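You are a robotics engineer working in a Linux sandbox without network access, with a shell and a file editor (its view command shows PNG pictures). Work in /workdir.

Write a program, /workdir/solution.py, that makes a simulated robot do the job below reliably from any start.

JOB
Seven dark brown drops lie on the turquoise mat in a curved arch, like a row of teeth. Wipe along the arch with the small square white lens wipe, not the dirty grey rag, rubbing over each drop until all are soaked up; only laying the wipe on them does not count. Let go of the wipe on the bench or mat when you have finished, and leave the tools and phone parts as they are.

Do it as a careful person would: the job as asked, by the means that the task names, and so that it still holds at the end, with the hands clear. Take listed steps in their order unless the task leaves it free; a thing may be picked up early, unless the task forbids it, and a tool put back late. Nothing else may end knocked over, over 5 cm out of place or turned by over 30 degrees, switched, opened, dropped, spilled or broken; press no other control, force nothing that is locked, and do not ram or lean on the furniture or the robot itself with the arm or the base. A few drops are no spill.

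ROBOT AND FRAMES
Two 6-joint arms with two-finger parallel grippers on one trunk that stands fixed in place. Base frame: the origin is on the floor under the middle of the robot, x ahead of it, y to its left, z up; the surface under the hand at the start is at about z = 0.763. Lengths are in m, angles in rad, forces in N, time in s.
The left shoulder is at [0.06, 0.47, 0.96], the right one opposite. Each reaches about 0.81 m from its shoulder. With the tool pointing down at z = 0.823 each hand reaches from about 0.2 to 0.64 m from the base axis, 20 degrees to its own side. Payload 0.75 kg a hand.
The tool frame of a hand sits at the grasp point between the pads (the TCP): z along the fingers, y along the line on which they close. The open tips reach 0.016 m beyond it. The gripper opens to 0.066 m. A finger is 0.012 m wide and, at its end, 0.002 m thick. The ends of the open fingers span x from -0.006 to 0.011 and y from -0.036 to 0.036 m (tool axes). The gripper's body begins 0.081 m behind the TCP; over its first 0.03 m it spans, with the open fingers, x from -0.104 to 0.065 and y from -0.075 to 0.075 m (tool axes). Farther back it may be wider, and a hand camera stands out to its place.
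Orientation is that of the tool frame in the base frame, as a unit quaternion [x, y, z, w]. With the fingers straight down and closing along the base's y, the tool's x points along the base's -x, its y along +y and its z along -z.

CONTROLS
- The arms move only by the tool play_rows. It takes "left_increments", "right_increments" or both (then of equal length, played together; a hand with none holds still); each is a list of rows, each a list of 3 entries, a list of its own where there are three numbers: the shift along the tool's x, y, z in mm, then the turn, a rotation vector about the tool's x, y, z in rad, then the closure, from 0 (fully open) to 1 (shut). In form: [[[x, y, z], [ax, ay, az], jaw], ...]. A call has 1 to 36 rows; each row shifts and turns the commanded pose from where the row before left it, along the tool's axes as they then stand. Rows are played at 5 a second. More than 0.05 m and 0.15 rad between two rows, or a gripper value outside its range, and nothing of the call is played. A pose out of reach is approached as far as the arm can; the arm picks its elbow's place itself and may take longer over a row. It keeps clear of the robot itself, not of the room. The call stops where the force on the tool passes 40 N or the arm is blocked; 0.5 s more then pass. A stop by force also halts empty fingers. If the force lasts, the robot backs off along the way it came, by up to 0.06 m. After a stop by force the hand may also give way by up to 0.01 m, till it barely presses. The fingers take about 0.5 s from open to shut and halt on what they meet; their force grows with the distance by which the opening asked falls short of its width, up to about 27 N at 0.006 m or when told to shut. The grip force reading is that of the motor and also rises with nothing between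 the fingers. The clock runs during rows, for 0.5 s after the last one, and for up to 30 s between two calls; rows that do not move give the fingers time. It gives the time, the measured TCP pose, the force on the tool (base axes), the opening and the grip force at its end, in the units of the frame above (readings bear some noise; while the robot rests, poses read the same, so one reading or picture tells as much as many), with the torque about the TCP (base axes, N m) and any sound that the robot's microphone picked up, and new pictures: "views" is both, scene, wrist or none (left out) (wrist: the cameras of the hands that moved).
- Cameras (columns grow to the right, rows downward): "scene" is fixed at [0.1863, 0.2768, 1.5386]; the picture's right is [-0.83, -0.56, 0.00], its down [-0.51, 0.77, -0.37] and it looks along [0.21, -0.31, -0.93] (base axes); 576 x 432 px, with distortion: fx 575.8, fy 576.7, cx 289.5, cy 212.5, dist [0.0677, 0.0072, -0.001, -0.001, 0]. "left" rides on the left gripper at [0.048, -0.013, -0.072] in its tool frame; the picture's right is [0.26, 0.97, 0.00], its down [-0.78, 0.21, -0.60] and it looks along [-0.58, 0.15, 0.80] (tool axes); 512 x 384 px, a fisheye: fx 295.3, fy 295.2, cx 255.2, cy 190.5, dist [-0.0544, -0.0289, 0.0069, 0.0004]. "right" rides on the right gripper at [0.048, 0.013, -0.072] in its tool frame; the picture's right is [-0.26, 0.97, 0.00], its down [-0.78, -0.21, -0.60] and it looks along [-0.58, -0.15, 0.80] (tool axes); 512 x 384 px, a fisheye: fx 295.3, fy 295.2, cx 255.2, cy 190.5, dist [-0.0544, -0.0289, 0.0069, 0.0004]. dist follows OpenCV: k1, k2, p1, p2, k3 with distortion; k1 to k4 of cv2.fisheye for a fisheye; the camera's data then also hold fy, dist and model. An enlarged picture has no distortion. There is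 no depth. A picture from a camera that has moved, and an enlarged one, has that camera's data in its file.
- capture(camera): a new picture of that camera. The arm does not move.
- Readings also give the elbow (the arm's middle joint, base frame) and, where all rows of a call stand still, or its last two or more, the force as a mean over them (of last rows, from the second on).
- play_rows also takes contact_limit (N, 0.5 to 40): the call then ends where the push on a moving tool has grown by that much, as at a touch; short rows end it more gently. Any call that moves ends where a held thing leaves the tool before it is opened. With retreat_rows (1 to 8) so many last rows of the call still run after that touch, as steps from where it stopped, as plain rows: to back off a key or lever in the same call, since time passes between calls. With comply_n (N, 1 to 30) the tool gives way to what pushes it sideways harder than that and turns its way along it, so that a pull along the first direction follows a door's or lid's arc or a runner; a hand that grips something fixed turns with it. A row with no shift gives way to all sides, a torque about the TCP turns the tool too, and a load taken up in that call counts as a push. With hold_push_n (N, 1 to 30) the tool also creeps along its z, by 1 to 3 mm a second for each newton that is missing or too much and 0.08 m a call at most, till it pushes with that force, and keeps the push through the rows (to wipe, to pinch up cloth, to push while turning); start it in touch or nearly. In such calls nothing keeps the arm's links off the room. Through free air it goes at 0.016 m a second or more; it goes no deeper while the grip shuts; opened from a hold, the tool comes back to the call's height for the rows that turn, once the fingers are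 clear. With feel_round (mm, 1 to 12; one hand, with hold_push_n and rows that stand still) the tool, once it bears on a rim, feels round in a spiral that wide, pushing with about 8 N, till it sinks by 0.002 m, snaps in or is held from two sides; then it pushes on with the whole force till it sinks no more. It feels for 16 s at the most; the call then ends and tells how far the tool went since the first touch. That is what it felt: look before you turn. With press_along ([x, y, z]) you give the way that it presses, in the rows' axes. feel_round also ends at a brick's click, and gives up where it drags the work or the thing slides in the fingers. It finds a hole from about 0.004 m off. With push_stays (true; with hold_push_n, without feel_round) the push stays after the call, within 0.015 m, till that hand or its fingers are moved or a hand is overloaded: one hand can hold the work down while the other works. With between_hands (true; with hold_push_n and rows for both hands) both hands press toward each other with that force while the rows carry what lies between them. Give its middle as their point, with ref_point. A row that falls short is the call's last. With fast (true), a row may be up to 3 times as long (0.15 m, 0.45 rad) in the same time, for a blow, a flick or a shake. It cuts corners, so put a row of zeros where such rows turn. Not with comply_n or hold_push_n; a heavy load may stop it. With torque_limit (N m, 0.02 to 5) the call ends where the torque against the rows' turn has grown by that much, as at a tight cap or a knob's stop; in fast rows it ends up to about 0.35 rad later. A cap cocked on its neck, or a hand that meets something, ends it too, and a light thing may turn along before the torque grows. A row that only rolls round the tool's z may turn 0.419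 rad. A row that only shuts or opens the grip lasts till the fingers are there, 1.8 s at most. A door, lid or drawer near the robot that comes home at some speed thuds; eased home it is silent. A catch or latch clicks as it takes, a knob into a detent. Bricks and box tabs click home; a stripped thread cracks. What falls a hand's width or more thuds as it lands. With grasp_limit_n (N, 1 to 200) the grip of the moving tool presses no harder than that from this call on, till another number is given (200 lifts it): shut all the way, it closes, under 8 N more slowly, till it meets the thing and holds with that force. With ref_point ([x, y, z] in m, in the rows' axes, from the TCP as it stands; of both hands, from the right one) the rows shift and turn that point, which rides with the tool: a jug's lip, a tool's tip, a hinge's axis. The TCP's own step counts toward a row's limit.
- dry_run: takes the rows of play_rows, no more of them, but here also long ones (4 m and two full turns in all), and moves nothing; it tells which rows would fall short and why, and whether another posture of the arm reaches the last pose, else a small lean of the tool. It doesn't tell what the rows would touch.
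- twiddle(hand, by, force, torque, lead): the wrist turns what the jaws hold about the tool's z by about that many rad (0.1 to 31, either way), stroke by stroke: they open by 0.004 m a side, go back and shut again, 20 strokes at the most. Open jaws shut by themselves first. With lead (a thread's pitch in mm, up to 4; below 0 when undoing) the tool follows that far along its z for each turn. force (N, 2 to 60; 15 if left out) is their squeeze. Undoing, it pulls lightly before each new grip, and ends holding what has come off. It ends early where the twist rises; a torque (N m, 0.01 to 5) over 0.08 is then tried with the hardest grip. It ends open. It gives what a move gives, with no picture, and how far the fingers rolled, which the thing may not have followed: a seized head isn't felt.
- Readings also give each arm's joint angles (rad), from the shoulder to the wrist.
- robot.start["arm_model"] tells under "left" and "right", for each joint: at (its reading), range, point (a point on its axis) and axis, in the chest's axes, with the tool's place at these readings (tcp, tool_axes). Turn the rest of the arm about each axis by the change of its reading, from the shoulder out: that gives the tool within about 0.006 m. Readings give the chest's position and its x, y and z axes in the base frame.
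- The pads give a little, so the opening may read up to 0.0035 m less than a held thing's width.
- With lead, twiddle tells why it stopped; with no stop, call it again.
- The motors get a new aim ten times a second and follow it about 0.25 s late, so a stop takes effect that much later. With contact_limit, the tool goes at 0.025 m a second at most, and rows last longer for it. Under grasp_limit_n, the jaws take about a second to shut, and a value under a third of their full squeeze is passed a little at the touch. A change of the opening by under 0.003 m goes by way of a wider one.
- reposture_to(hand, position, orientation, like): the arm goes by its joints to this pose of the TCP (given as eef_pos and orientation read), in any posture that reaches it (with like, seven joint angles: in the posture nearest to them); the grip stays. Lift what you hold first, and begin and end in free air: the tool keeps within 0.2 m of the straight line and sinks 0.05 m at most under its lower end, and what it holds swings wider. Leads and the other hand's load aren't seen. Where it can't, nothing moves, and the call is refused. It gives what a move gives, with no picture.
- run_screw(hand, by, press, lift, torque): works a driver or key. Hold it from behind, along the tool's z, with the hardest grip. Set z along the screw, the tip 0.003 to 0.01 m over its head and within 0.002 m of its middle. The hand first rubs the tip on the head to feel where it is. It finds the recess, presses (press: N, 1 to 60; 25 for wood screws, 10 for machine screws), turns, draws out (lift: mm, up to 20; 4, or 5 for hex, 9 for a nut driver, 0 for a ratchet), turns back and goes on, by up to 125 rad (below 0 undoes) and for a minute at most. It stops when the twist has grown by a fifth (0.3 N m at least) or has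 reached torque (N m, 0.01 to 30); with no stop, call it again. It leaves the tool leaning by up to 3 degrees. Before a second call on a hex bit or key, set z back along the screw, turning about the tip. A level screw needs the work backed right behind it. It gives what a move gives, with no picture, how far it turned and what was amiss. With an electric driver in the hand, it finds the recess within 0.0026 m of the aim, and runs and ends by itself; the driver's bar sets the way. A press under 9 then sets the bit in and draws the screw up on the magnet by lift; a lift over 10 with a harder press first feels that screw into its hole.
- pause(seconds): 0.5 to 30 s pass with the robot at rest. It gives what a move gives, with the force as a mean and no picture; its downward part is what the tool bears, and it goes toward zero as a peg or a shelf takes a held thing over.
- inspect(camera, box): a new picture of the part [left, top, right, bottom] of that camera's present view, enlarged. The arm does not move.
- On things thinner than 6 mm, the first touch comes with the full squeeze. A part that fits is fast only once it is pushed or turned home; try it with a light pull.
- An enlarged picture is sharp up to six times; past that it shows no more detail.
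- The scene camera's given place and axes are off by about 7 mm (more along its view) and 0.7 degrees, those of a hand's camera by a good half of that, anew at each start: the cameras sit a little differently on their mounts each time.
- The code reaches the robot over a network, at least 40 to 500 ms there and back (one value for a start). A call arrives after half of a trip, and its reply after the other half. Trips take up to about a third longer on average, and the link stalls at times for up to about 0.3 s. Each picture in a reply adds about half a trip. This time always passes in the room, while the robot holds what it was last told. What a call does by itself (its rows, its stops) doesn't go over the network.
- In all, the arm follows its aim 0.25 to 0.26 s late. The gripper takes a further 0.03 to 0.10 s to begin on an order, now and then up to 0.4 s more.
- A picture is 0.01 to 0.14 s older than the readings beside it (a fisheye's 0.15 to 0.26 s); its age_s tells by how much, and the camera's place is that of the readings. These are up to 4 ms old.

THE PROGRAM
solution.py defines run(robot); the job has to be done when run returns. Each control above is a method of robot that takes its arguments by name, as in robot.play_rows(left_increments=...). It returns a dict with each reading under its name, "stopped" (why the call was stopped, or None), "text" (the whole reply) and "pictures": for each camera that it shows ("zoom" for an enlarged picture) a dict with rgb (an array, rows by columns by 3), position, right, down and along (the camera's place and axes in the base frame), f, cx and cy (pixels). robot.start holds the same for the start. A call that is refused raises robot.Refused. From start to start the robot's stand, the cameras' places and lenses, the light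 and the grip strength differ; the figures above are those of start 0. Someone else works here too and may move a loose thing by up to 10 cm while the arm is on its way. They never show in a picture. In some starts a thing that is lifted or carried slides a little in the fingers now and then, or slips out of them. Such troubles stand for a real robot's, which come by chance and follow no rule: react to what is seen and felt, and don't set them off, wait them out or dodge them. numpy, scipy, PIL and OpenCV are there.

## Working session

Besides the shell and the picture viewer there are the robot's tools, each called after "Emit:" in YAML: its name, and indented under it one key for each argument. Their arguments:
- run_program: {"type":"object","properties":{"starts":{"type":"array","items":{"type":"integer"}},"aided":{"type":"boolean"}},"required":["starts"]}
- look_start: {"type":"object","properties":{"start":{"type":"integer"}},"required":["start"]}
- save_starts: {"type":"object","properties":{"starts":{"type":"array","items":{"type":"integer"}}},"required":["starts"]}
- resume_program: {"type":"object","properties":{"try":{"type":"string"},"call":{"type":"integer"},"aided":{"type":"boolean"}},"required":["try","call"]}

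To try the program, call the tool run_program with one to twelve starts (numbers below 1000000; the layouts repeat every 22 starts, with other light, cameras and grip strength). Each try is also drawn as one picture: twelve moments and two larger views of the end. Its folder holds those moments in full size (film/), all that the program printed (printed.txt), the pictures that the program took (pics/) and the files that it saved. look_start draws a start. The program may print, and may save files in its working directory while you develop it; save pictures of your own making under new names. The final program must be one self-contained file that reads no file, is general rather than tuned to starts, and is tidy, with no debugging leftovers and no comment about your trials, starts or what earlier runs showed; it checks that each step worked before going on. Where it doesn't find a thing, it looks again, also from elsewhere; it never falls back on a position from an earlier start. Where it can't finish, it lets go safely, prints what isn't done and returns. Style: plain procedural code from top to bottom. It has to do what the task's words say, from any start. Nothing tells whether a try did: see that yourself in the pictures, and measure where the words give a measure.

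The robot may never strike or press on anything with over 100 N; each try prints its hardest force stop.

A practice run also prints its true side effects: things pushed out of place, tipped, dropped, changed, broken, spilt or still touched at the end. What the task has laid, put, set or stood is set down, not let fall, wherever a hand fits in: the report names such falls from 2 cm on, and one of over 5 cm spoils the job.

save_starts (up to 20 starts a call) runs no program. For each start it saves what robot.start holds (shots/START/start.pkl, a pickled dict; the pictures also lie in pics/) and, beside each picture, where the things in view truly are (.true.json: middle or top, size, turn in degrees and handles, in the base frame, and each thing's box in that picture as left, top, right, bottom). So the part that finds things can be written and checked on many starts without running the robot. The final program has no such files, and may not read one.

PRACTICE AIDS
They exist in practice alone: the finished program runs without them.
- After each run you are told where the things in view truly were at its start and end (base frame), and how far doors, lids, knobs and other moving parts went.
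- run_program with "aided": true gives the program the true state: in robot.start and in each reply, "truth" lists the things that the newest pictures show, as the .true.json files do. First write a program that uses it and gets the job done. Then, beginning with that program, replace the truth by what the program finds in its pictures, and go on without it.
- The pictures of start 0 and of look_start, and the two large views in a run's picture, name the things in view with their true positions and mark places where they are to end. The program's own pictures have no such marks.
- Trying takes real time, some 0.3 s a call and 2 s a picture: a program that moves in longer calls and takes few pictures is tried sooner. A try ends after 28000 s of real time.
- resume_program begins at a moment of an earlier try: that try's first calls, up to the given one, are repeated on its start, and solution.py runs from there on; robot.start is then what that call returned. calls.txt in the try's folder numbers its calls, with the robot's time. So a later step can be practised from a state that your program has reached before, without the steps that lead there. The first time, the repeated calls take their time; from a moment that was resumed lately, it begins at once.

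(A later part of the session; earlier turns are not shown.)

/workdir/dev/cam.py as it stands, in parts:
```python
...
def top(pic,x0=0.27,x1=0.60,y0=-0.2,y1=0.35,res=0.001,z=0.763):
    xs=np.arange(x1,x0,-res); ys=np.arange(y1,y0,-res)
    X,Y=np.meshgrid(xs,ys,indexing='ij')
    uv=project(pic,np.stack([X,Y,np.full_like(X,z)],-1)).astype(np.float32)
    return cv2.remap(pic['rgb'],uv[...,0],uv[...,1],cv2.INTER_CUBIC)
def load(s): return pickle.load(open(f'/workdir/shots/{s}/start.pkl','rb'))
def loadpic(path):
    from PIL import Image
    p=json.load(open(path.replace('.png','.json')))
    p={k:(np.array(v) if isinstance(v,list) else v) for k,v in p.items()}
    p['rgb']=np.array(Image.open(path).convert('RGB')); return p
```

View /tmp/a.png

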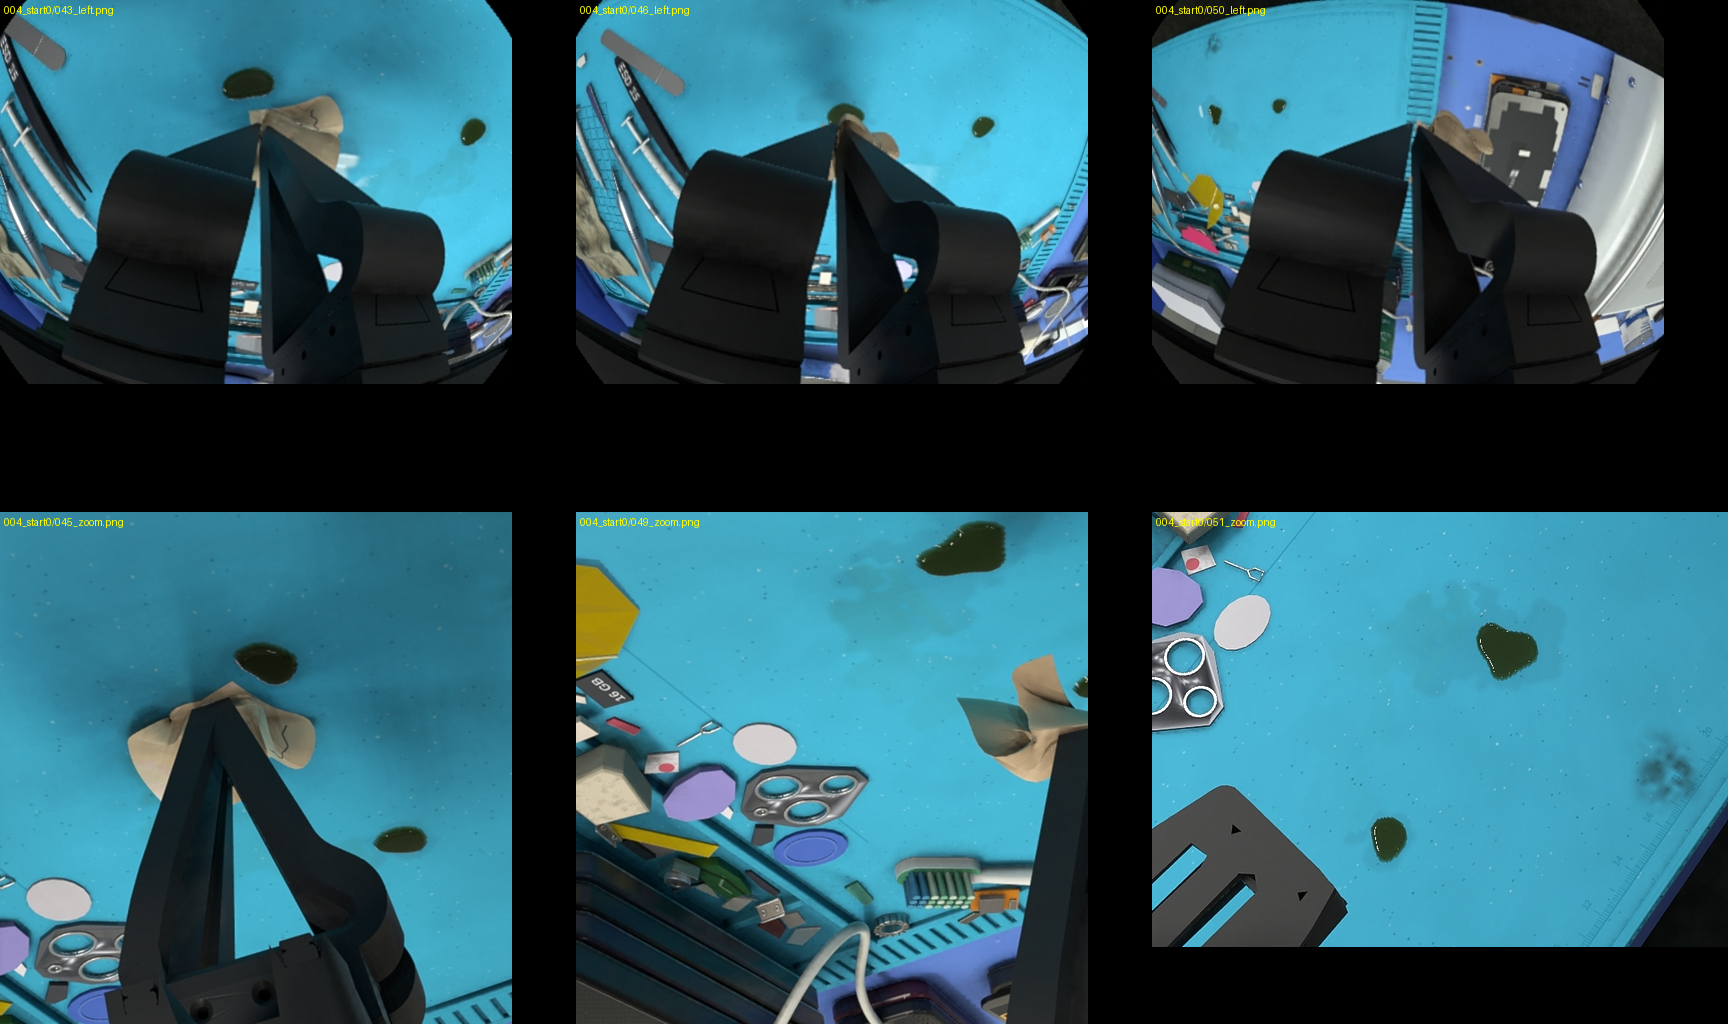

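```bash
cd /workdir/dev; cat > vis.py <<'E'
import numpy as np, cv2
from cam import *
MAT_Z=0.763
def unproject(pic,uv):
    uv=np.asarray(uv,float).reshape(-1,1,2)
    K=np.array([[pic['f'],0,pic['cx']],[0,pic.get('fy',pic['f']),pic['cy']],[0,0,1]])
    if pic.get('model')=='fisheye': n=cv2.fisheye.undistortPoints(uv,K,np.array(pic['dist']))
    else: n=cv2.undistortPoints(uv,K,np.array(pic.get('dist',np.zeros(5))))
    n=n.reshape(-1,2)
    return n[:,:1]*pic['right']+n[:,1:]*pic['down']+pic['along']
def hit(pic,uv,z=MAT_Z):
    d=unproject(pic,uv); return pic['position']+d*((z-pic['position'][2])/d[:,2:])
E
python3 - <<'E'
from vis import *
from PIL import Image
ims=[]
for f in ['003_start0/pics/000_scene','003_start0/pics/000_left','003_start0/pics/000_right','003_start0/pics/002_left','003_start0/pics/005_left','003_start0/pics/006_left','004_start0/pics/014_right','004_start0/pics/018_left','004_start0/pics/032_left']:
    p=loadpic(f'../runs/{f}.png'); a=top(p,0.25,0.6,-0.17,0.33).copy()
    for x,y in [[0.436,0.224],[0.365,0.242],[0.343,0.156],[0.415,0.139],(0.396,0.112),(0.421,0.106),(0.438,0.089),(0.446,0.064),(0.438,0.040),(0.422,0.021),(0.396,0.015),(0.491,0.07),(0.497,0.104),(0.513,0.138)]:
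        cv2.circle(a,(round((0.33-y)*1000),round((0.6-x)*1000)),2,(255,0,0),-1)
    ims.append(a)
Image.fromarray(np.vstack([np.hstack(ims[r*3:r*3+3]) for r in range(3)])).save('/tmp/a.png')
E
```

```text
(no output)
```

View /tmp/a.png

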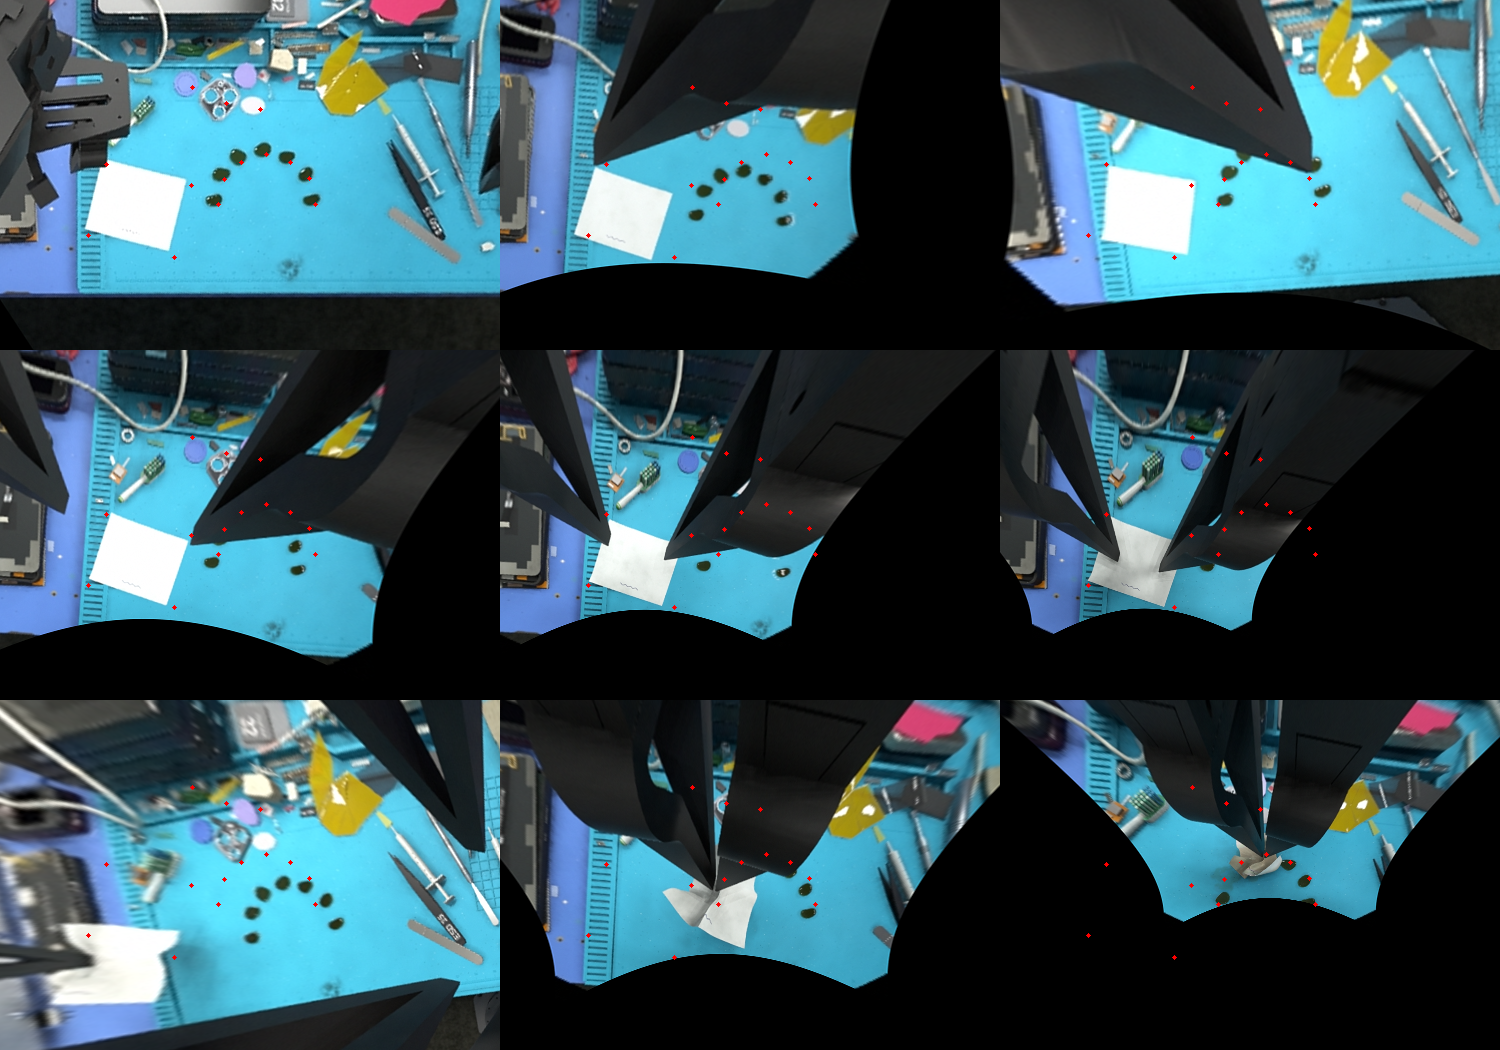

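```bash
cd /workdir/dev; python3 - <<'E'
from vis import *
for s in range(40):
    d=load(s)
    out=[]
    for c in ['scene','left']:
        p=d['pictures'][c]; a=top(p,0.28,0.5,-0.1,0.3).astype(float)
        R,G,B=a[...,0],a[...,1],a[...,2]
        m=(G>1.4*R)&(B>1.4*R)&(G>0.7*B)&(G>50)
        mat=np.median(a[m],0) if m.any() else None
        w=(R>0.8*B)&(G>0.8*mat[1])
        dr=(B<0.25*mat[2])&(G>B+12)&(R<100)
        out+= [mat.round(), np.median(a[w],0).round(), np.median(a[dr],0).round() if dr.any() else None]
    print(s,*out)
E
```

```text
0 [ 81. 199. 233.] [255. 255. 255.] [43. 64. 38.] [ 76. 182. 212.] [241. 248. 245.] [36. 54. 28.]
1 [ 77. 185. 211.] [254. 255. 254.] [35. 56. 30.] [ 76. 182. 210.] [248. 253. 248.] [32. 54. 28.]
2 [ 65. 164. 193.] [224. 228. 226.] [32. 54. 30.] [ 82. 198. 233.] [255. 255. 255.] [35. 58. 32.]
3 [ 73. 191. 227.] [249. 255. 255.] [38. 64. 40.] [ 81. 194. 226.] [255. 255. 255.] [40. 61. 42.]
4 [ 79. 172. 190.] [233. 235. 225.] [41. 56. 30.] [ 93. 208. 235.] [254. 254. 254.] [39. 63. 40.]
5 [ 77. 181. 211.] [254. 254. 251.] [40. 60. 34.] [ 76. 175. 200.] [219. 220. 218.] [31. 50. 31.]
6 [ 72. 176. 208.] [237. 238. 238.] [37. 58. 35.] [ 74. 173. 198.] [225. 233. 228.] [29. 49. 26.]
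7 [ 77. 179. 208.] [239. 241. 238.] [36. 57. 35.] [ 94. 211. 240.] [254. 255. 255.] [41. 59. 36.]
8 [ 67. 168. 204.] [229. 232. 233.] [33. 54. 34.] [ 94. 221. 255.] [255. 255. 255.] [47. 66. 51.]
9 [ 77. 185. 214.] [248. 249. 247.] [39. 59. 38.] [ 83. 193. 222.] [249. 251. 249.] [35. 56. 33.]
10 [ 84. 197. 223.] [248. 254. 252.] [46. 69. 42.] [ 89. 200. 234.] [251. 253. 255.] [37. 56. 30.]
11 [ 71. 174. 201.] [238. 242. 238.] [37. 57. 33.] [ 53. 128. 149.] [169. 170. 169.] [22. 31. 16.]
12 [ 88. 213. 241.] [253. 255. 255.] [45. 67. 43.] [112. 234. 255.] [255. 255. 255.] [51. 69. 45.]
13 [ 78. 179. 203.] [249. 251. 243.] [34. 53. 28.] [104. 225. 249.] [255. 255. 255.] [40. 64. 35.]
14 [ 81. 187. 214.] [254. 255. 254.] [39. 57. 32.] [ 81. 184. 210.] [254. 248. 239.] [32. 50. 25.]
15 [ 76. 181. 207.] [245. 247. 242.] [36. 59. 33.] [ 89. 205. 229.] [255. 255. 255.] [38. 56. 27.]
16 [ 76. 175. 199.] [246. 242. 235.] [36. 53. 28.] [ 84. 182. 202.] [254. 246. 234.] [35. 51. 25.]
17 [ 77. 182. 203.] [244. 240. 232.] [37. 60. 34.] [ 91. 201. 234.] [254. 246. 253.] [42. 62. 40.]
18 [ 47. 120. 137.] [167. 165. 158.] [26. 39. 21.] [ 90. 205. 232.] [253. 252. 251.] [39. 59. 33.]
19 [ 84. 193. 215.] [254. 255. 250.] [39. 57. 31.] [ 91. 206. 235.] [255. 255. 255.] [42. 62. 39.]
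20 [ 85. 198. 222.] [254. 253. 253.] [45. 66. 37.] [ 90. 202. 221.] [254. 251. 247.] [42. 62. 36.]
21 [ 90. 212. 243.] [254. 255. 255.] [52. 74. 46.] [ 76. 178. 207.] [226. 232. 231.] [32. 49. 27.]
22 [ 73. 186. 221.] [243. 248. 251.] [36. 59. 39.] [ 80. 182. 206.] [237. 234. 229.] [33. 52. 33.]
23 [ 69. 163. 191.] [229. 230. 228.] [34. 52. 27.] [ 87. 213. 254.] [255. 255. 255.] [38. 61. 32.]
24 [ 68. 164. 194.] [225. 233. 235.] [33. 49. 29.] [ 88. 205. 234.] [237. 243. 248.] [39. 61. 42.]
25 [ 82. 194. 218.] [251. 253. 246.] [42. 62. 36.] [ 99. 226. 254.] [255. 255. 255.] [45. 69. 43.]
26 [ 89. 213. 242.] [248. 254. 254.] [47. 76. 47.] [121. 248. 254.] [252. 254. 254.] [49. 73. 57.]
27 [ 80. 193. 234.] [245. 247. 255.] [45. 66. 49.] [110. 225. 248.] [251. 250. 251.] [50. 74. 59.]
28 [ 77. 188. 217.] [249. 247. 243.] [39. 62. 38.] [ 84. 196. 228.] [249. 248. 249.] [40. 57. 33.]
29 [ 83. 192. 210.] [236. 245. 236.] [41. 65. 37.] [ 82. 187. 209.] [235. 239. 237.] [34. 51. 27.]
30 [ 74. 183. 212.] [253. 249. 243.] [42. 61. 38.] [ 76. 183. 217.] [235. 245. 246.] [32. 48. 26.]
31 [ 68. 178. 212.] [223. 245. 250.] [27. 48. 28.] [ 79. 184. 210.] [242. 244. 239.] [33. 51. 26.]
32 [ 71. 170. 193.] [228. 232. 226.] [34. 55. 29.] [ 80. 174. 190.] [245. 236. 223.] [36. 53. 26.]
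33 [ 94. 222. 253.] [255. 255. 255.] [49. 73. 48.] [105. 222. 250.] [255. 255. 255.] [46. 67. 48.]
34 [ 80. 185. 207.] [243. 237. 233.] [41. 59. 35.] [ 90. 200. 223.] [236. 236. 237.] [42. 62. 42.]
35 [ 73. 178. 205.] [229. 241. 238.] [35. 60. 35.] [ 87. 210. 237.] [254. 255. 255.] [36. 61. 34.]
36 [ 71. 173. 203.] [236. 236. 234.] [38. 56. 35.] [ 89. 197. 223.] [255. 250. 244.] [38. 58. 35.]
37 [ 82. 193. 227.] [252. 254. 254.] [41. 67. 44.] [ 86. 201. 235.] [254. 255. 255.] [34. 59. 36.]
38 [ 75. 184. 212.] [247. 251. 246.] [35. 55. 32.] [ 79. 195. 222.] [249. 255. 253.] [33. 56. 30.]
39 [ 70. 173. 201.] [244. 248. 240.] [35. 55. 31.] [ 75. 183. 220.] [231. 243. 247.] [33. 49. 25.]
```

```bash
cd /workdir; cat > dev/core.py <<'E'
import numpy as np, cv2, pickle
from scipy.spatial.transform import Rotation as Rot
np.set_printoptions(precision=4,suppress=True,linewidth=200)
MAT_Z=0.763; TIP=0.016
X1,Y1,RES=0.66,0.48,0.001
GX,GY=np.meshgrid(X1-RES*np.arange(480),Y1-RES*np.arange(760),indexing='ij')
def project(pic,P):
    d=np.asarray(P,float)-pic['position']
    x=d@pic['right']; y=d@pic['down']; z=d@pic['along']
    k=pic.get('dist'); fy=pic.get('fy',pic['f'])
    r=np.hypot(x,y); th=np.arctan2(r,z)
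    if pic.get('model')=='fisheye':
        s=th*(1+k[0]*th**2+k[1]*th**4+k[2]*th**6+k[3]*th**8)/np.maximum(r,1e-9); u=x*s; v=y*s
    else:
        u=x/z; v=y/z
        if k is not None:
            r2=u*u+v*v; g=1+k[0]*r2+k[1]*r2**2+k[4]*r2**3
            u,v=u*g+2*k[2]*u*v+k[3]*(r2+2*u*u), v*g+k[2]*(r2+2*v*v)+2*k[3]*u*v
    return np.where((th<1.1)[...,None],np.stack([pic['cx']+pic['f']*u,pic['cy']+fy*v],-1),-1e4)
def top_view(pic):
    uv=project(pic,np.stack([GX,GY,np.full_like(GX,MAT_Z)],-1)).astype(np.float32)
    return cv2.remap(pic['rgb'].astype(np.float32),uv[...,0],uv[...,1],cv2.INTER_LINEAR)
def to_base(cr):
    cr=np.asarray(cr,float); return np.stack([X1-RES*cr[...,1],Y1-RES*cr[...,0]],-1)
def mat_mask(im):
    R,G,B=im.transpose(2,0,1); return (G>1.5*R)&(B>1.5*R)&(G>0.74*B)&(B>0.95*G)&(G>45)
def find_drops(im):
    mat=mat_mask(im)
    if mat.sum()<500: return np.zeros((0,2))
    m=np.median(im[mat],0); R,G,B=im.transpose(2,0,1)
    dark=((B<0.5*m[2])&(G<0.65*m[1])).astype(np.uint8)
    out=[]
    for c in cv2.findContours(cv2.morphologyEx(dark,cv2.MORPH_CLOSE,np.ones((3,3))),cv2.RETR_LIST,cv2.CHAIN_APPROX_NONE)[0]:
        hull=cv2.convexHull(c); a=cv2.contourArea(hull)
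        if not 45<a<330 or cv2.contourArea(c)<0.6*a: continue
        (cx,cy),wh,_=cv2.minAreaRect(hull)
        if max(wh)>2.2*min(wh): continue
        blob=cv2.fillConvexPoly(np.zeros_like(dark),hull,1)
        ring=(cv2.dilate(blob,np.ones((11,11)))-cv2.dilate(blob,np.ones((5,5))))>0
        col=np.median(im[(blob&dark)>0],0)
        if mat[ring].mean()>0.85 and col[1]>1.15*col[2]:
            M=cv2.moments(hull); out.append(to_base([M['m10']/M['m00'],M['m01']/M['m00']]))
    return np.array(out).reshape(-1,2)
def find_wipe(im):
    mat=mat_mask(im); m=np.median(im[mat],0); R,G,B=im.transpose(2,0,1)
    w=((R>0.78*B)&(B>0.8*R)&(G>0.9*m[1])).astype(np.uint8)
    w=cv2.morphologyEx(w,cv2.MORPH_OPEN,np.ones((9,9)))
    best=None
    for c in cv2.findContours(w,cv2.RETR_EXTERNAL,cv2.CHAIN_APPROX_NONE)[0]:
        a=cv2.contourArea(c); rect=cv2.minAreaRect(c)
        if 3500<a<9000 and a>0.8*rect[1][0]*rect[1][1] and max(rect[1])<1.4*min(rect[1]):
            if best is None or a/(rect[1][0]*rect[1][1])>best[0]: best=(a/(rect[1][0]*rect[1][1]),to_base(cv2.boxPoints(rect)))
    return None if best is None else best[1]
def down(yaw): return Rot.from_euler('z',yaw).as_matrix()@np.diag([-1.,1,-1])
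def new_arm(robot,h):
    r=robot.start
    return dict(robot=robot,hand=h,now=r,aim=np.array(r[h+'_eef_pos']),axes=Rot.from_quat(r[h+'_orientation']).as_matrix(),jaw=0.0)
def tcp(arm): return np.array(arm['now'][arm['hand']+'_eef_pos'])
def show(tag,arm):
    r=arm['now']; h=arm['hand']
    print(tag,'t',r['time'],'p',tcp(arm),'aim-p',((arm['aim']-tcp(arm))*1000).round(1),'F',r[h+'_force'],'open',r[h+'_opening'],'g',r[h+'_grasp_force'],'stop',r['stopped'])
def play(arm,shifts,axes=None,jaw=None,views='none',**kw):
    if jaw is not None: arm['jaw']=jaw
    shifts=np.asarray(shifts,float)
    rv=np.zeros(3) if axes is None else Rot.from_matrix(arm['axes'].T@axes).as_rotvec()/len(shifts)
    rows=[]
    for s in shifts:
        rows.append([(1000*s@arm['axes']).tolist(),rv.tolist(),arm['jaw']])
        arm['aim']=arm['aim']+s; arm['axes']=arm['axes']@Rot.from_rotvec(rv).as_matrix()
    arm['now']=arm['robot'].play_rows(**{arm['hand']+'_increments':rows},views=views,**kw)
    return arm['now']
def line(d,step):
    n=max(1,int(np.ceil(np.linalg.norm(d)/step))); return [np.asarray(d)/n]*n
def go(arm,goal,axes=None,jaw=None,step=0.03,tol=None,views='none'):
    d=np.asarray(goal)-arm['aim']
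    n=len(line(d,step))
    if axes is not None: n=max(n,int(np.ceil(Rot.from_matrix(arm['axes'].T@axes).magnitude()/0.13)))
    play(arm,[d/n]*n,axes,jaw,views=views)
    for _ in range(3):
        e=np.asarray(goal)-tcp(arm)
        if tol is None or np.linalg.norm(e)<tol: break
        play(arm,line(e,step))
def look(arm):
    arm['now']=arm['robot'].pause(seconds=0.5)
    return arm['robot'].capture(camera=arm['hand'])['pictures'][arm['hand']]
def zoom(robot,cam,P,half):
    pic=robot.start['pictures'][cam]
    uv=project(pic,[[P[0]+a,P[1]+b,MAT_Z] for a in(-half,half) for b in(-half,half)])
    h,w=pic['rgb'].shape[:2]
    lo=np.clip(uv.min(0),0,[w-1,h-1]); hi=np.clip(uv.max(0),0,[w-1,h-1])
    return robot.inspect(camera=cam,box=[int(lo[0]),int(lo[1]),int(hi[0]),int(hi[1])])['pictures']['zoom']
E
cat > dev/e3.py <<'E'
PUSH=2.0
def touch(arm,push):
    for _ in range(5):
        z=tcp(arm)[2]
        play(arm,[[0,0,0]]*6,hold_push_n=push); show('touch',arm)
        if z-tcp(arm)[2]<0.001 and tcp(arm)[2]<MAT_Z+TIP+0.008: break
def lift(arm,h):
    arm['aim'][2]=tcp(arm)[2]-0.01
    go(arm,[*arm['aim'][:2],MAT_Z+TIP+h],step=0.015); show('lift',arm)
def wipe_pass(arm,path):
    T0=np.zeros(2)
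    for q in path:
        d=q-tcp(arm)[:2]; T=d/np.linalg.norm(d)
        s=d+0.006*(T-T0); T0=T
        play(arm,line([*s,0],0.007),hold_push_n=PUSH); show('wipe err %s'%((tcp(arm)[:2]-q)*1000).round(1),arm)
def run(robot):
    L=new_arm(robot,'left'); Rr=new_arm(robot,'right')
    go(Rr,[0.30,-0.30,1.0],down(0))
    go(L,[0.33,0.45,1.0],down(0))
    pic=robot.capture(camera='scene')['pictures']['scene']; im=top_view(pic)
    D=find_drops(im); W=find_wipe(im); D=D[np.argsort(-D[:,1])]
    print('D',D.tolist()); print('W',W.tolist())
    tw=[x for x in robot.start['truth'] if x['name']=='lens wipe'][0]; print('TW',tw['corners'])
    off=np.array(tw['centre'][:2])-W.mean(0); print('off',off)
    D=D+off; c=W.mean(0)+off; mid=D.mean(0)
    zoom(robot,'scene',mid,0.08)
    A=down(np.radians(-14))
    go(L,[*(mid+[0.02,0]),0.87],A,0); look(L); show('arch',L)
    go(L,[*(c+[0.01,0]),0.87],A,0); look(L); show('hi',L)
    go(L,[*(c+[0.008,0]),0.80],A,0.3,tol=0.004); look(L); show('lo',L)
    touch(L,4); look(L)
    play(L,[[0,0,0]]*3,jaw=1.0,hold_push_n=4,views='wrist'); show('pinch',L)
    lift(L,0.04); look(L)
    ends=[D[0]+0.5*(D[0]-D[1]),D[-1]+0.5*(D[-1]-D[-2])]
    path=np.array([ends[0],*D,ends[1]])
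    for k in range(3):
        go(L,[*path[0],0.82]); go(L,[*path[0],0.795],tol=0.005); show('over',L)
        touch(L,PUSH); look(L)
        wipe_pass(L,path[1:]); look(L)
        lift(L,0.05)
        go(L,[c[0]-0.02,c[1]+0.12,0.92],views='wrist'); show('away',L)
        zoom(robot,'scene',mid,0.08)
        path=path[::-1]
    for k in range(2):
        robot.pause(seconds=10); zoom(robot,'scene',mid,0.08)
    go(L,[*c,0.83]); go(L,[*c,0.788],step=0.015,views='wrist'); show('put',L)
    play(L,[[0,0,0]]*2,jaw=0.3,views='wrist'); show('open',L)
    go(L,[*c,0.87],step=0.015,views='both'); show('up',L)
    play(L,[[0,0,0]]*2,jaw=1.0,views='wrist'); show('empty',L)
E
cat dev/core.py dev/e3.py > solution.py; cd dev; python3 - <<'E'
from core import *
from cam import load
for s in range(40):
    d=load(s); im=top_view(d['pictures']['scene']); D=find_drops(im); W=find_wipe(im)
    print(s,len(D),None if W is None else W.mean(0), [len(find_drops(top_view(d['pictures'][c]))) for c in ('left','right')])
E
```

```text
0 7 [0.3956 0.1949] [6, 3]
1 7 [0.3519 0.2292] [5, 2]
2 7 [0.4039 0.254 ] [6, 0]
3 7 [0.401  0.1769] [4, 0]
4 7 [0.3401 0.2559] [3, 5]
5 7 [0.3953 0.2357] [3, 2]
6 7 [0.3866 0.1917] [4, 4]
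7 7 [0.3344 0.2459] [3, 1]
8 6 [0.3928 0.2447] [0, 0]
9 7 [0.4096 0.2028] [3, 6]
10 7 [0.3317 0.2353] [4, 2]
11 7 [0.3936 0.2413] [2, 0]
12 7 [0.3894 0.1869] [4, 0]
13 7 [0.3591 0.2312] [4, 7]
14 7 [0.3947 0.2389] [5, 3]
15 7 [0.3312 0.2269] [3, 2]
16 7 [0.3944 0.2501] [7, 4]
17 7 [0.3869 0.2408] [4, 4]
18 7 [0.3817 0.2321] [6, 2]
19 7 [0.3784 0.2498] [4, 0]
20 4 [0.4031 0.2468] [7, 0]
21 7 [0.3793 0.2372] [3, 0]
22 7 [0.4069 0.1955] [2, 1]
23 5 [0.3443 0.2496] [6, 3]
24 7 [0.395  0.2464] [0, 3]
25 5 [0.3893 0.1859] [6, 0]
26 7 [0.3336 0.2318] [4, 7]
27 6 [0.3782 0.2484] [0, 0]
28 7 [0.3862 0.1853] [5, 5]
29 6 [0.338  0.2393] [3, 2]
30 7 [0.3987 0.24  ] [3, 0]
31 6 [0.3852 0.1751] [3, 2]
32 7 [0.3467 0.2472] [7, 7]
33 6 [0.4041 0.2363] [4, 0]
34 7 [0.3794 0.1995] [7, 1]
35 7 [0.3371 0.2424] [7, 1]
36 7 [0.394  0.2352] [4, 0]
37 4 [0.3417 0.245 ] [2, 4]
38 6 [0.3917 0.2334] [7, 2]
39 7 [0.3937 0.2552] [4, 2]
```

Emit:
run_program:
  starts: [0,1,2]
  aided: true

```text
start 0: the program ran to its end; ended at 189 s after 97 calls; force stops 1, the hardest at 49 N; side effects: none; picture: runs/005_start0/film.png
truly, at the start (base frame, m): lens wipe middle [0.39, 0.19, 0.764], its own corners [[0.365, 0.242, 0.767], [0.343, 0.156, 0.763], [0.415, 0.139, 0.764], [0.436, 0.224, 0.766]], 100% lying open; film tab middle [0.397, 0.286, 0.76], turned -90.0 degrees; new screen middle [0.443, 0.33, 0.769], turned -178.0 degrees; backlight panel middle [0.426, 0.325, 0.761], turned -177.0 degrees; open phone frame middle [0.435, 0.328, 0.765], turned 179.0 degrees; contact strip middle [0.344, 0.377, 0.76], turned -90.0 degrees; contact strip middle [0.338, 0.379, 0.76], turned -90.0 degrees; tape wad middle [0.341, 0.392, 0.761], turned -90.0 degrees; charging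 port flex middle [0.484, 0.216, 0.766], turned -118.0 degrees; toothbrush head middle [0.473, 0.194, 0.769], turned -43.0 degrees; steel spatula middle [0.358, -0.104, 0.765], turned 54.0 degrees; black tweezers arm middle [0.396, -0.099, 0.767], turned to 3.0 degrees (shut 3.0, open 0.0); black tweezers middle [0.403, -0.095, 0.764], turned 29.0 degrees; glue syringe plunger middle [0.417, -0.108, 0.766], slid to 0.0 (shut 0.0, open 0.019); circuit strip middle [0.516, 0.183, 0.763], turned -90.0 degrees; keypad phone middle [0.561, 0.324, 0.767], turned -94.0 degrees
truly, at the end (base frame, m): lens wipe middle [0.386, 0.191, 0.765], its own corners [[0.359, 0.242, 0.767], [0.34, 0.156, 0.763], [0.413, 0.141, 0.765], [0.431, 0.225, 0.765]], 100% lying open; toothbrush head middle [0.473, 0.194, 0.769], turned -43.0 degrees; charging port flex middle [0.484, 0.216, 0.766], turned -118.0 degrees; film tab middle [0.397, 0.286, 0.76], turned -90.0 degrees; lens ring middle [0.519, 0.213, 0.764], turned -90.0 degrees; round pry pick middle [0.513, 0.138, 0.764], turned -90.0 degrees; camera bezel middle [0.497, 0.104, 0.764], turned -90.0 degrees; backlight panel middle [0.426, 0.325, 0.761], turned -177.0 degrees; open phone frame middle [0.435, 0.328, 0.765], turned 179.0 degrees; new screen middle [0.443, 0.33, 0.769], turned -178.0 degrees; plastic shim middle [0.52, 0.118, 0.764], turned -90.0 degrees; plastic disc middle [0.491, 0.07, 0.763], turned -90.0 degrees; connector cover middle [0.549, 0.199, 0.763], turned -90.0 degrees; pull tab middle [0.521, 0.097, 0.763], turned -90.0 degrees; button flex middle [0.554, 0.187, 0.763], turned -90.0 degrees; plastic clip middle [0.546, 0.133, 0.764], turned -90.0 degrees
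truly, parts that move: black tweezers arm turns from 3 (shut) to 0 (open) degrees: 3 at the start, 3 to 3 on the way, 3 at the end; glue syringe plunger slides from 0 (shut) to 19 (open) mm: 0 at the start, 0 to 0 on the way, 0 at the end; flux syringe plunger slides from 0 (shut) to 19 (open) mm: 0 at the start, 0 to 0 on the way, 0 at the end; laminator lid turns from 0 (shut) to 100 (open) degrees: -0 at the start, -0 to -0 on the way, -0 at the end; laminator power switch turns from -12 (shut) to 12 (open) degrees: -12 at the start, -12 to -12 on the way, -12 at the end; steel tweezers arm turns from 3 (shut) to 0 (open) degrees: 3 at the start, 3 to 3 on the way, 3 at the end; three key slides from 0 (shut) to 1 (open) mm: -0 at the start, -0 to -0 on the way, -0 at the end; six key slides from 0 (shut) to 1 (open) mm: -0 at the start, -0 to -0 on the way, -0 at the end
 0.3] t 106.6 p [0.3835 0.1147 0.7774] aim-p [-24.9  -3.    8.8] F [22.1, -10.5, 7.5] open 0.0 g 19.5 stop None
lift t 110.9 p [0.3583 0.1181 0.8119] aim-p [ 0.3 -6.4 17.1] F [-1.9, 2.6, -9.1] open 0.0 g 19.1 stop None
away t 113.5 p [0.3721 0.3066 0.9127] aim-p [-2.1  3.4  7.3] F [13.2, -6.9, -2.6] open 0.0 g 18.9 stop None
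over t 119.5 p [0.3825 0.113  0.7953] aim-p [-6.3  2.  -6.7] F [3.8, -3.3, 6.6] open 0.0 g 18.9 stop None
touch t 121.8 p [0.3816 0.113  0.787 ] aim-p [-5.4  2.   1.6] F [1.7, -2.5, 6.0] open 0.0 g 19.3 stop None
touch t 124.0 p [0.3817 0.1125 0.7787] aim-p [-5.5  2.5  9.9] F [3.3, -3.2, 4.8] open 0.0 g 19.0 stop None
touch t 126.2 p [0.3819 0.1125 0.7772] aim-p [-5.7  2.5 11.4] F [1.6, -1.4, 8.7] open 0.0 g 19.2 stop None
touch t 128.4 p [0.3818 0.1125 0.7772] aim-p [-5.6  2.5 11.4] F [2.8, -0.7, 8.4] open 0.0 g 19.3 stop None
wipe err [-6. -1.] t 132.4 p [0.3883 0.1101 0.7771] aim-p [ 6.4  2.8 11.5] F [-20.9, 16.1, 12.5] open 0.0 g 18.9 stop None
wipe err [7.  2.2] t 134.4 p [0.4273 0.1067 0.7776] aim-p [-0.6  0.3 11. ] F [-16.1, 14.6, 2.4] open 0.0 g 19.2 stop None
wipe err [1.3 2.1] t 136.2 p [0.4389 0.0897 0.777 ] aim-p [-5.  -6.  11.6] F [-18.8, 23.8, 9.4] open 0.0 g 19.6 stop None
wipe err [-1.3 -3.2] t 138.2 p [0.4436 0.0593 0.777 ] aim-p [-5.2 -3.4 11.6] F [-18.1, 23.5, 4.9] open 0.0 g 19.7 stop None
wipe err [3.2 4.2] t 140.1 p [0.4408 0.0433 0.777 ] aim-p [-11.4  -7.4  11.6] F [-16.0, 25.6, 6.3] open 0.0 g 19.2 stop None
wipe err [0.8 1.8] t 142.1 p [0.4208 0.0215 0.7767] aim-p [-14.5  -8.   11.9] F [-13.2, 22.8, 5.5] open 0.0 g 19.0 stop None
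wipe err [11.8  4.1] t 144.1 p [0.4067 0.018  0.7768] aim-p [-28.   -9.2  11.8] F [25.5, -17.3, 7.0] open 0.0 g 19.5 stop None
wipe err [4.  0.9] t 145.9 p [0.3864 0.0119 0.7765] aim-p [-32.  -10.1  12.1] F [24.4, -17.6, 3.7] open 0.0 g 19.0 stop None
lift t 150.2 p [0.3552 0.0077 0.8087] aim-p [-0.8 -5.9 20.3] F [-2.0, 3.3, -8.0] open 0.0 g 18.9 stop None
away t 153.5 p [0.373  0.3056 0.9165] aim-p [-3.   4.4  3.5] F [13.2, -7.6, -0.8] open 0.0 g 18.8 stop None
put t 181.9 p [0.3951 0.1873 0.7978] aim-p [-5.1  2.7 -9.8] F [4.0, -2.9, 5.8] open 0.0 g 19.1 stop None
open t 183.8 p [0.3943 0.1882 0.7962] aim-p [-4.3  1.8 -8.2] F [-2.8, 3.9, 3.0] open 0.0465 g 0.0 stop None
up t 186.3 p [0.3889 0.1917 0.8587] aim-p [ 1.1 -1.7 11.3] F [-2.4, 1.9, -8.7] open 0.0465 g 0.0 stop None
empty t 188.6 p [0.3901 0.1909 0.8613] aim-p [-0.1 -0.9  8.7] F [5.6, -5.1, -4.8] open 0.0001 g 20.6 stop None

start 1: the program ran to its end; ended at 143 s after 97 calls; force stops 1, the hardest at 47 N; side effects: wipe is still touched; picture: runs/005_start1/film.png
truly, at the start (base frame, m): lens wipe middle [0.34, 0.24, 0.764], its own corners [[0.315, 0.292, 0.767], [0.293, 0.207, 0.763], [0.365, 0.189, 0.764], [0.386, 0.274, 0.766]], 100% lying open; steel spatula middle [0.308, -0.054, 0.765], turned 54.0 degrees; black tweezers arm middle [0.346, -0.049, 0.767], turned to 3.0 degrees (shut 3.0, open 0.0); black tweezers middle [0.353, -0.045, 0.764], turned 29.0 degrees; glue syringe plunger middle [0.367, -0.057, 0.766], slid to 0.0 (shut 0.0, open 0.019); glue syringe middle [0.399, -0.039, 0.766], turned -150.0 degrees; glue crumb middle [0.297, -0.119, 0.764], turned -90.0 degrees; steel spudger middle [0.392, -0.08, 0.766], turned 23.0 degrees; tape scrap middle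 [0.44, -0.014, 0.763], turned -90.0 degrees; flux syringe plunger middle [0.337, -0.14, 0.766], slid to 0.0 (shut 0.0, open 0.019); flux syringe middle [0.374, -0.129, 0.766], turned -164.0 degrees; crumpled tape middle [0.469, 0.019, 0.773], turned -91.0 degrees; memory card middle [0.461, 0.066, 0.763], turned -90.0 degrees; plastic disc middle [0.441, 0.12, 0.763], turned -90.0 degrees; spray pump middle [0.585, 0.427, 0.924], slid to -0.0 (shut 0.0, open 0.006); thermal pad middle [0.479, 0.072, 0.768], turned -90.0 degrees
truly, at the end (base frame, m): lens wipe middle [0.347, 0.245, 0.835], its own corners [[0.345, 0.247, 0.821], [0.346, 0.247, 0.823], [0.356, 0.242, 0.843], [0.351, 0.248, 0.841]], 3% lying open; side key middle [0.397, 0.287, 0.766], turned -90.0 degrees; toothbrush head middle [0.423, 0.244, 0.769], turned -43.0 degrees; film tab middle [0.347, 0.336, 0.76], turned -90.0 degrees; round pry pick middle [0.463, 0.188, 0.764], turned -90.0 degrees; camera bezel middle [0.447, 0.154, 0.764], turned -90.0 degrees; backlight panel middle [0.376, 0.375, 0.761], turned -177.0 degrees; open phone frame middle [0.385, 0.378, 0.765], turned 179.0 degrees; new screen middle [0.392, 0.38, 0.769], turned -178.0 degrees; plastic shim middle [0.47, 0.168, 0.764], turned -90.0 degrees; antenna strip middle [0.489, 0.2, 0.763], turned -90.0 degrees; plastic disc middle [0.441, 0.12, 0.763], turned -90.0 degrees; pull tab middle [0.471, 0.148, 0.763], turned -90.0 degrees; plastic clip middle [0.496, 0.183, 0.764], turned -90.0 degrees; plastic pry disc middle [0.47, 0.129, 0.766], turned -90.0 degrees; data plug middle [0.291, -0.18, 0.768], turned 165.0 degrees
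truly, parts that move: black tweezers arm turns from 3 (shut) to 0 (open) degrees: 3 at the start, 3 to 3 on the way, 3 at the end; glue syringe plunger slides from 0 (shut) to 19 (open) mm: 0 at the start, 0 to 0 on the way, 0 at the end; flux syringe plunger slides from 0 (shut) to 19 (open) mm: 0 at the start, 0 to 0 on the way, 0 at the end; spray pump slides from 0 (shut) to 6 (open) mm: -0 at the start, -0 to -0 on the way, -0 at the end; steel tweezers arm turns from 3 (shut) to 0 (open) degrees: 3 at the start, 3 to 3 on the way, 3 at the end; laminator lid turns from 0 (shut) to 100 (open) degrees: -0 at the start, -0 to -0 on the way, -0 at the end
] aim-p [-17.8   2.3   6.9] F [19.3, -10.4, 10.2] open 0.0012 g 28.6 stop None
lift t 81.1 p [0.312  0.171  0.8162] aim-p [ 1.3 -6.2 12.8] F [-0.3, 1.3, -10.2] open 0.0012 g 28.9 stop None
away t 83.3 p [0.3216 0.3566 0.9184] aim-p [-1.6  3.4  1.6] F [12.6, -6.5, -2.8] open 0.0012 g 29.0 stop None
over t 87.4 p [0.3321 0.1617 0.7957] aim-p [-4.8  1.2 -6.2] F [3.3, -0.9, 7.0] open 0.0012 g 28.8 stop None
touch t 89.2 p [0.3319 0.1619 0.7891] aim-p [-4.6  1.   0.4] F [1.8, -0.5, 6.5] open 0.0012 g 29.2 stop None
touch t 91.1 p [0.3319 0.1616 0.7826] aim-p [-4.6  1.3  6.9] F [2.2, -1.5, 6.3] open 0.0012 g 28.8 stop None
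touch t 92.9 p [0.3322 0.1613 0.7808] aim-p [-4.9  1.6  8.7] F [1.4, -0.7, 10.7] open 0.0012 g 29.5 stop None
touch t 94.7 p [0.3321 0.1615 0.7808] aim-p [-4.8  1.4  8.7] F [3.0, -0.4, 9.4] open 0.0012 g 28.8 stop None
wipe err [-0.1 -1.4] t 97.2 p [0.3438 0.1577 0.7813] aim-p [1.2 1.7 8.2] F [-14.2, 10.8, 8.4] open 0.0012 g 28.9 stop None
wipe err [-1.2  0.5] t 98.6 p [0.369  0.1521 0.7814] aim-p [2.3 1.1 8.1] F [-13.7, 12.0, 7.5] open 0.0012 g 29.2 stop None
wipe err [ 0.4 -0.2] t 100.0 p [0.3883 0.1338 0.7812] aim-p [ 0.4 -1.6  8.3] F [-15.5, 15.3, 8.6] open 0.0012 g 28.4 stop None
wipe err [3.  1.7] t 101.5 p [0.3983 0.1102 0.7815] aim-p [-5.3 -4.9  8. ] F [-12.8, 18.6, 8.6] open 0.0012 g 28.9 stop None
wipe err [0.4 2. ] t 103.1 p [0.3878 0.0866 0.7815] aim-p [-9.7 -6.6  8. ] F [-10.4, 19.1, 7.4] open 0.0012 g 28.9 stop None
wipe err [-1.3 -0.1] t 104.7 p [0.3683 0.0645 0.7808] aim-p [-9.9 -5.6  8.7] F [-8.4, 19.5, 6.5] open 0.0012 g 28.3 stop None
wipe err [7.9 2.3] t 106.1 p [0.3516 0.0611 0.7808] aim-p [-19.7  -4.6   8.7] F [19.0, -11.9, 8.1] open 0.0012 g 28.7 stop None
wipe err [2.3 0.1] t 107.5 p [0.3331 0.056  0.7805] aim-p [-22.   -4.8   9. ] F [19.5, -11.8, 9.3] open 0.0012 g 29.0 stop None
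lift t 110.3 p [0.3113 0.0591 0.8112] aim-p [-0.2 -7.9 17.8] F [0.0, 1.6, -9.4] open 0.0012 g 29.5 stop None
away t 113.2 p [0.3222 0.3573 0.9201] aim-p [-2.2  2.7 -0.1] F [12.9, -6.4, -2.5] open 0.0012 g 29.3 stop None
put t 138.0 p [0.3443 0.2377 0.7975] aim-p [-4.3  2.3 -9.5] F [3.1, -0.9, 5.8] open 0.0012 g 29.1 stop None
open t 139.4 p [0.3443 0.2379 0.7958] aim-p [-4.3  2.1 -7.8] F [4.0, -2.6, 5.7] open 0.046 g 0.0 stop None
up t 141.3 p [0.3379 0.2435 0.8626] aim-p [ 2.1 -3.5  7.4] F [-0.5, 0.3, -9.5] open 0.046 g 0.1 stop None
empty t 142.6 p [0.3382 0.2433 0.8638] aim-p [ 1.8 -3.3  6.2] F [-1.9, 1.1, -2.9] open 0.001 g 29.4 stop None

start 2: the program ran to its end; ended at 152 s after 95 calls; force stops 1, the hardest at 56 N; side effects: wipe is still touched; picture: runs/005_start2/film.png
truly, at the start (base frame, m): lens wipe middle [0.39, 0.24, 0.764], its own corners [[0.365, 0.292, 0.767], [0.343, 0.206, 0.763], [0.415, 0.189, 0.764], [0.436, 0.274, 0.766]], 100% lying open; steel spatula middle [0.358, -0.054, 0.765], turned 54.0 degrees; new screen middle [0.443, 0.38, 0.769], turned -178.0 degrees; spray pump middle [0.635, 0.427, 0.924], slid to -0.0 (shut 0.0, open 0.006); open phone frame middle [0.435, 0.378, 0.765], turned 179.0 degrees; black tweezers arm middle [0.396, -0.049, 0.767], turned to 3.0 degrees (shut 3.0, open 0.0); backlight panel middle [0.427, 0.375, 0.761], turned -177.0 degrees; film tab middle [0.397, 0.336, 0.76], turned -90.0 degrees; black tweezers middle [0.403, -0.045, 0.764], turned 29.0 degrees; glue crumb middle [0.347, -0.119, 0.764], turned -90.0 degrees; glue syringe plunger middle [0.417, -0.058, 0.766], slid to 0.0 (shut 0.0, open 0.019); charging port flex middle [0.484, 0.266, 0.766], turned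 -118.0 degrees; contact strip middle [0.344, 0.427, 0.76], turned -90.0 degrees; contact strip middle [0.338, 0.429, 0.76], turned -90.0 degrees; glue syringe middle [0.449, -0.039, 0.766], turned -150.0 degrees; tape wad middle [0.341, 0.442, 0.761], turned -90.0 degrees
truly, at the end (base frame, m): lens wipe middle [0.385, 0.249, 0.832], its own corners [[0.392, 0.248, 0.833], [0.389, 0.249, 0.831], [0.39, 0.242, 0.813], [0.388, 0.252, 0.835]], 6% lying open; toothbrush head middle [0.473, 0.244, 0.769], turned -43.0 degrees; film tab middle [0.397, 0.336, 0.76], turned -90.0 degrees; round pry pick middle [0.513, 0.188, 0.764], turned -90.0 degrees; backlight panel middle [0.427, 0.375, 0.761], turned -177.0 degrees; camera bezel middle [0.497, 0.154, 0.764], turned -90.0 degrees; open phone frame middle [0.435, 0.378, 0.765], turned 179.0 degrees; new screen middle [0.443, 0.38, 0.769], turned -178.0 degrees; plastic shim middle [0.52, 0.168, 0.764], turned -90.0 degrees; antenna strip middle [0.539, 0.2, 0.763], turned -90.0 degrees; plastic disc middle [0.491, 0.12, 0.763], turned -90.0 degrees; button flex middle [0.554, 0.237, 0.763], turned -90.0 degrees; plastic clip middle [0.546, 0.183, 0.764], turned -90.0 degrees; plastic pry disc middle [0.52, 0.129, 0.766], turned -90.0 degrees; black tape scrap middle [0.555, 0.177, 0.767], turned -84.0 degrees; camera module middle [0.553, 0.166, 0.767], turned -66.0 degrees
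truly, parts that move: spray pump slides from 0 (shut) to 6 (open) mm: -0 at the start, -0 to -0 on the way, -0 at the end; black tweezers arm turns from 3 (shut) to 0 (open) degrees: 3 at the start, 3 to 3 on the way, 3 at the end; glue syringe plunger slides from 0 (shut) to 19 (open) mm: 0 at the start, 0 to 0 on the way, 0 at the end; flux syringe plunger slides from 0 (shut) to 19 (open) mm: 0 at the start, 0 to 0 on the way, 0 at the end; steel tweezers arm turns from 3 (shut) to 0 (open) degrees: 3 at the start, 3 to 3 on the way, 3 at the end; laminator lid turns from 0 (shut) to 100 (open) degrees: -0 at the start, -0 to -0 on the way, -0 at the end; three key slides from 0 (shut) to 1 (open) mm: -0 at the start, -0 to -0 on the way, -0 at the end; six key slides from 0 (shut) to 1 (open) mm: -0 at the start, -0 to -0 on the way, -0 at the end
F [19.4, -10.7, 9.7] open 0.0017 g 31.5 stop None
wipe err [0.3 0.3] t 85.0 p [0.3818 0.1634 0.781 ] aim-p [-18.   -2.6   9.6] F [20.2, -9.3, 8.9] open 0.0017 g 31.8 stop None
lift t 88.1 p [0.3621 0.1684 0.8132] aim-p [ 1.7 -7.6 15.8] F [1.8, -0.6, -9.7] open 0.0017 g 31.5 stop None
away t 90.5 p [0.3735 0.3589 0.916 ] aim-p [-3.5  1.1  4. ] F [14.3, -5.6, -1.2] open 0.0017 g 31.8 stop None
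over t 95.2 p [0.3829 0.1638 0.7943] aim-p [-4.2 -3.6 -5.4] F [-2.6, 2.6, 4.8] open 0.0017 g 31.8 stop None
touch t 97.1 p [0.3831 0.1629 0.788 ] aim-p [-4.4 -2.7  0.9] F [0.0, 1.6, 5.2] open 0.0017 g 31.1 stop None
touch t 99.1 p [0.3834 0.1625 0.7814] aim-p [-4.7 -2.3  7.5] F [-2.5, 3.0, 6.6] open 0.0017 g 31.9 stop None
touch t 101.0 p [0.3839 0.1621 0.781 ] aim-p [-5.2 -1.9  7.9] F [-1.4, 2.4, 8.4] open 0.0017 g 31.6 stop None
wipe err [ 0.3 -1.6] t 103.9 p [0.395  0.1582 0.781 ] aim-p [ 0.4 -1.6  7.9] F [-15.3, 11.6, 8.0] open 0.0017 g 31.3 stop None
wipe err [-0.9 -0.9] t 105.5 p [0.4203 0.1525 0.7811] aim-p [ 1.4 -0.5  7.8] F [-17.4, 11.5, 7.8] open 0.0017 g 32.0 stop None
wipe err [1.  0.9] t 107.2 p [0.4397 0.1371 0.7809] aim-p [-1.  -4.3  8. ] F [-16.8, 15.1, 7.3] open 0.0017 g 31.4 stop None
wipe err [2.  2.4] t 109.0 p [0.4482 0.1133 0.7809] aim-p [-6.  -8.5  8. ] F [-15.7, 18.1, 6.7] open 0.0016 g 31.4 stop None
wipe err [-0.   1.6] t 110.7 p [0.4388 0.0885 0.7811] aim-p [ -9.5 -10.    7.8] F [-13.4, 19.5, 7.0] open 0.0016 g 32.4 stop None
wipe err [-0.6  0.4] t 112.3 p [0.4211 0.0674 0.781 ] aim-p [-10.6  -9.4   7.9] F [-12.0, 19.5, 7.0] open 0.0016 g 32.1 stop None
wipe err [7.2 2.4] t 113.8 p [0.4032 0.0635 0.7811] aim-p [-20.   -8.5   7.8] F [20.4, -15.0, 7.7] open 0.0016 g 31.4 stop None
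wipe err [2.7 0.7] t 115.1 p [0.3858 0.0589 0.781 ] aim-p [-22.6  -9.3   7.9] F [20.6, -11.4, 8.2] open 0.0016 g 31.9 stop None
lift t 118.2 p [0.3621 0.0592 0.8102] aim-p [ 1.1 -9.6 18.8] F [-0.5, 2.5, -6.9] open 0.0015 g 31.7 stop None
away t 121.2 p [0.3736 0.3585 0.9195] aim-p [-3.6  1.5  0.5] F [14.2, -5.2, -2.8] open 0.0015 g 32.1 stop None
put t 147.0 p [0.3954 0.2408 0.7969] aim-p [-5.4 -0.8 -8.9] F [3.8, -2.7, 5.1] open 0.0015 g 31.4 stop None
open t 148.5 p [0.3955 0.2409 0.7951] aim-p [-5.5 -0.9 -7.1] F [4.8, -2.2, 5.2] open 0.046 g 0.0 stop None
up t 150.5 p [0.3888 0.2452 0.8604] aim-p [ 1.2 -5.2  9.6] F [-2.8, 1.1, -8.9] open 0.046 g 0.0 stop None
empty t 152.1 p [0.3895 0.2446 0.8619] aim-p [ 0.5 -4.6  8.1] F [-1.6, 1.2, -3.7] open 0.0 g 23.8 stop None
```

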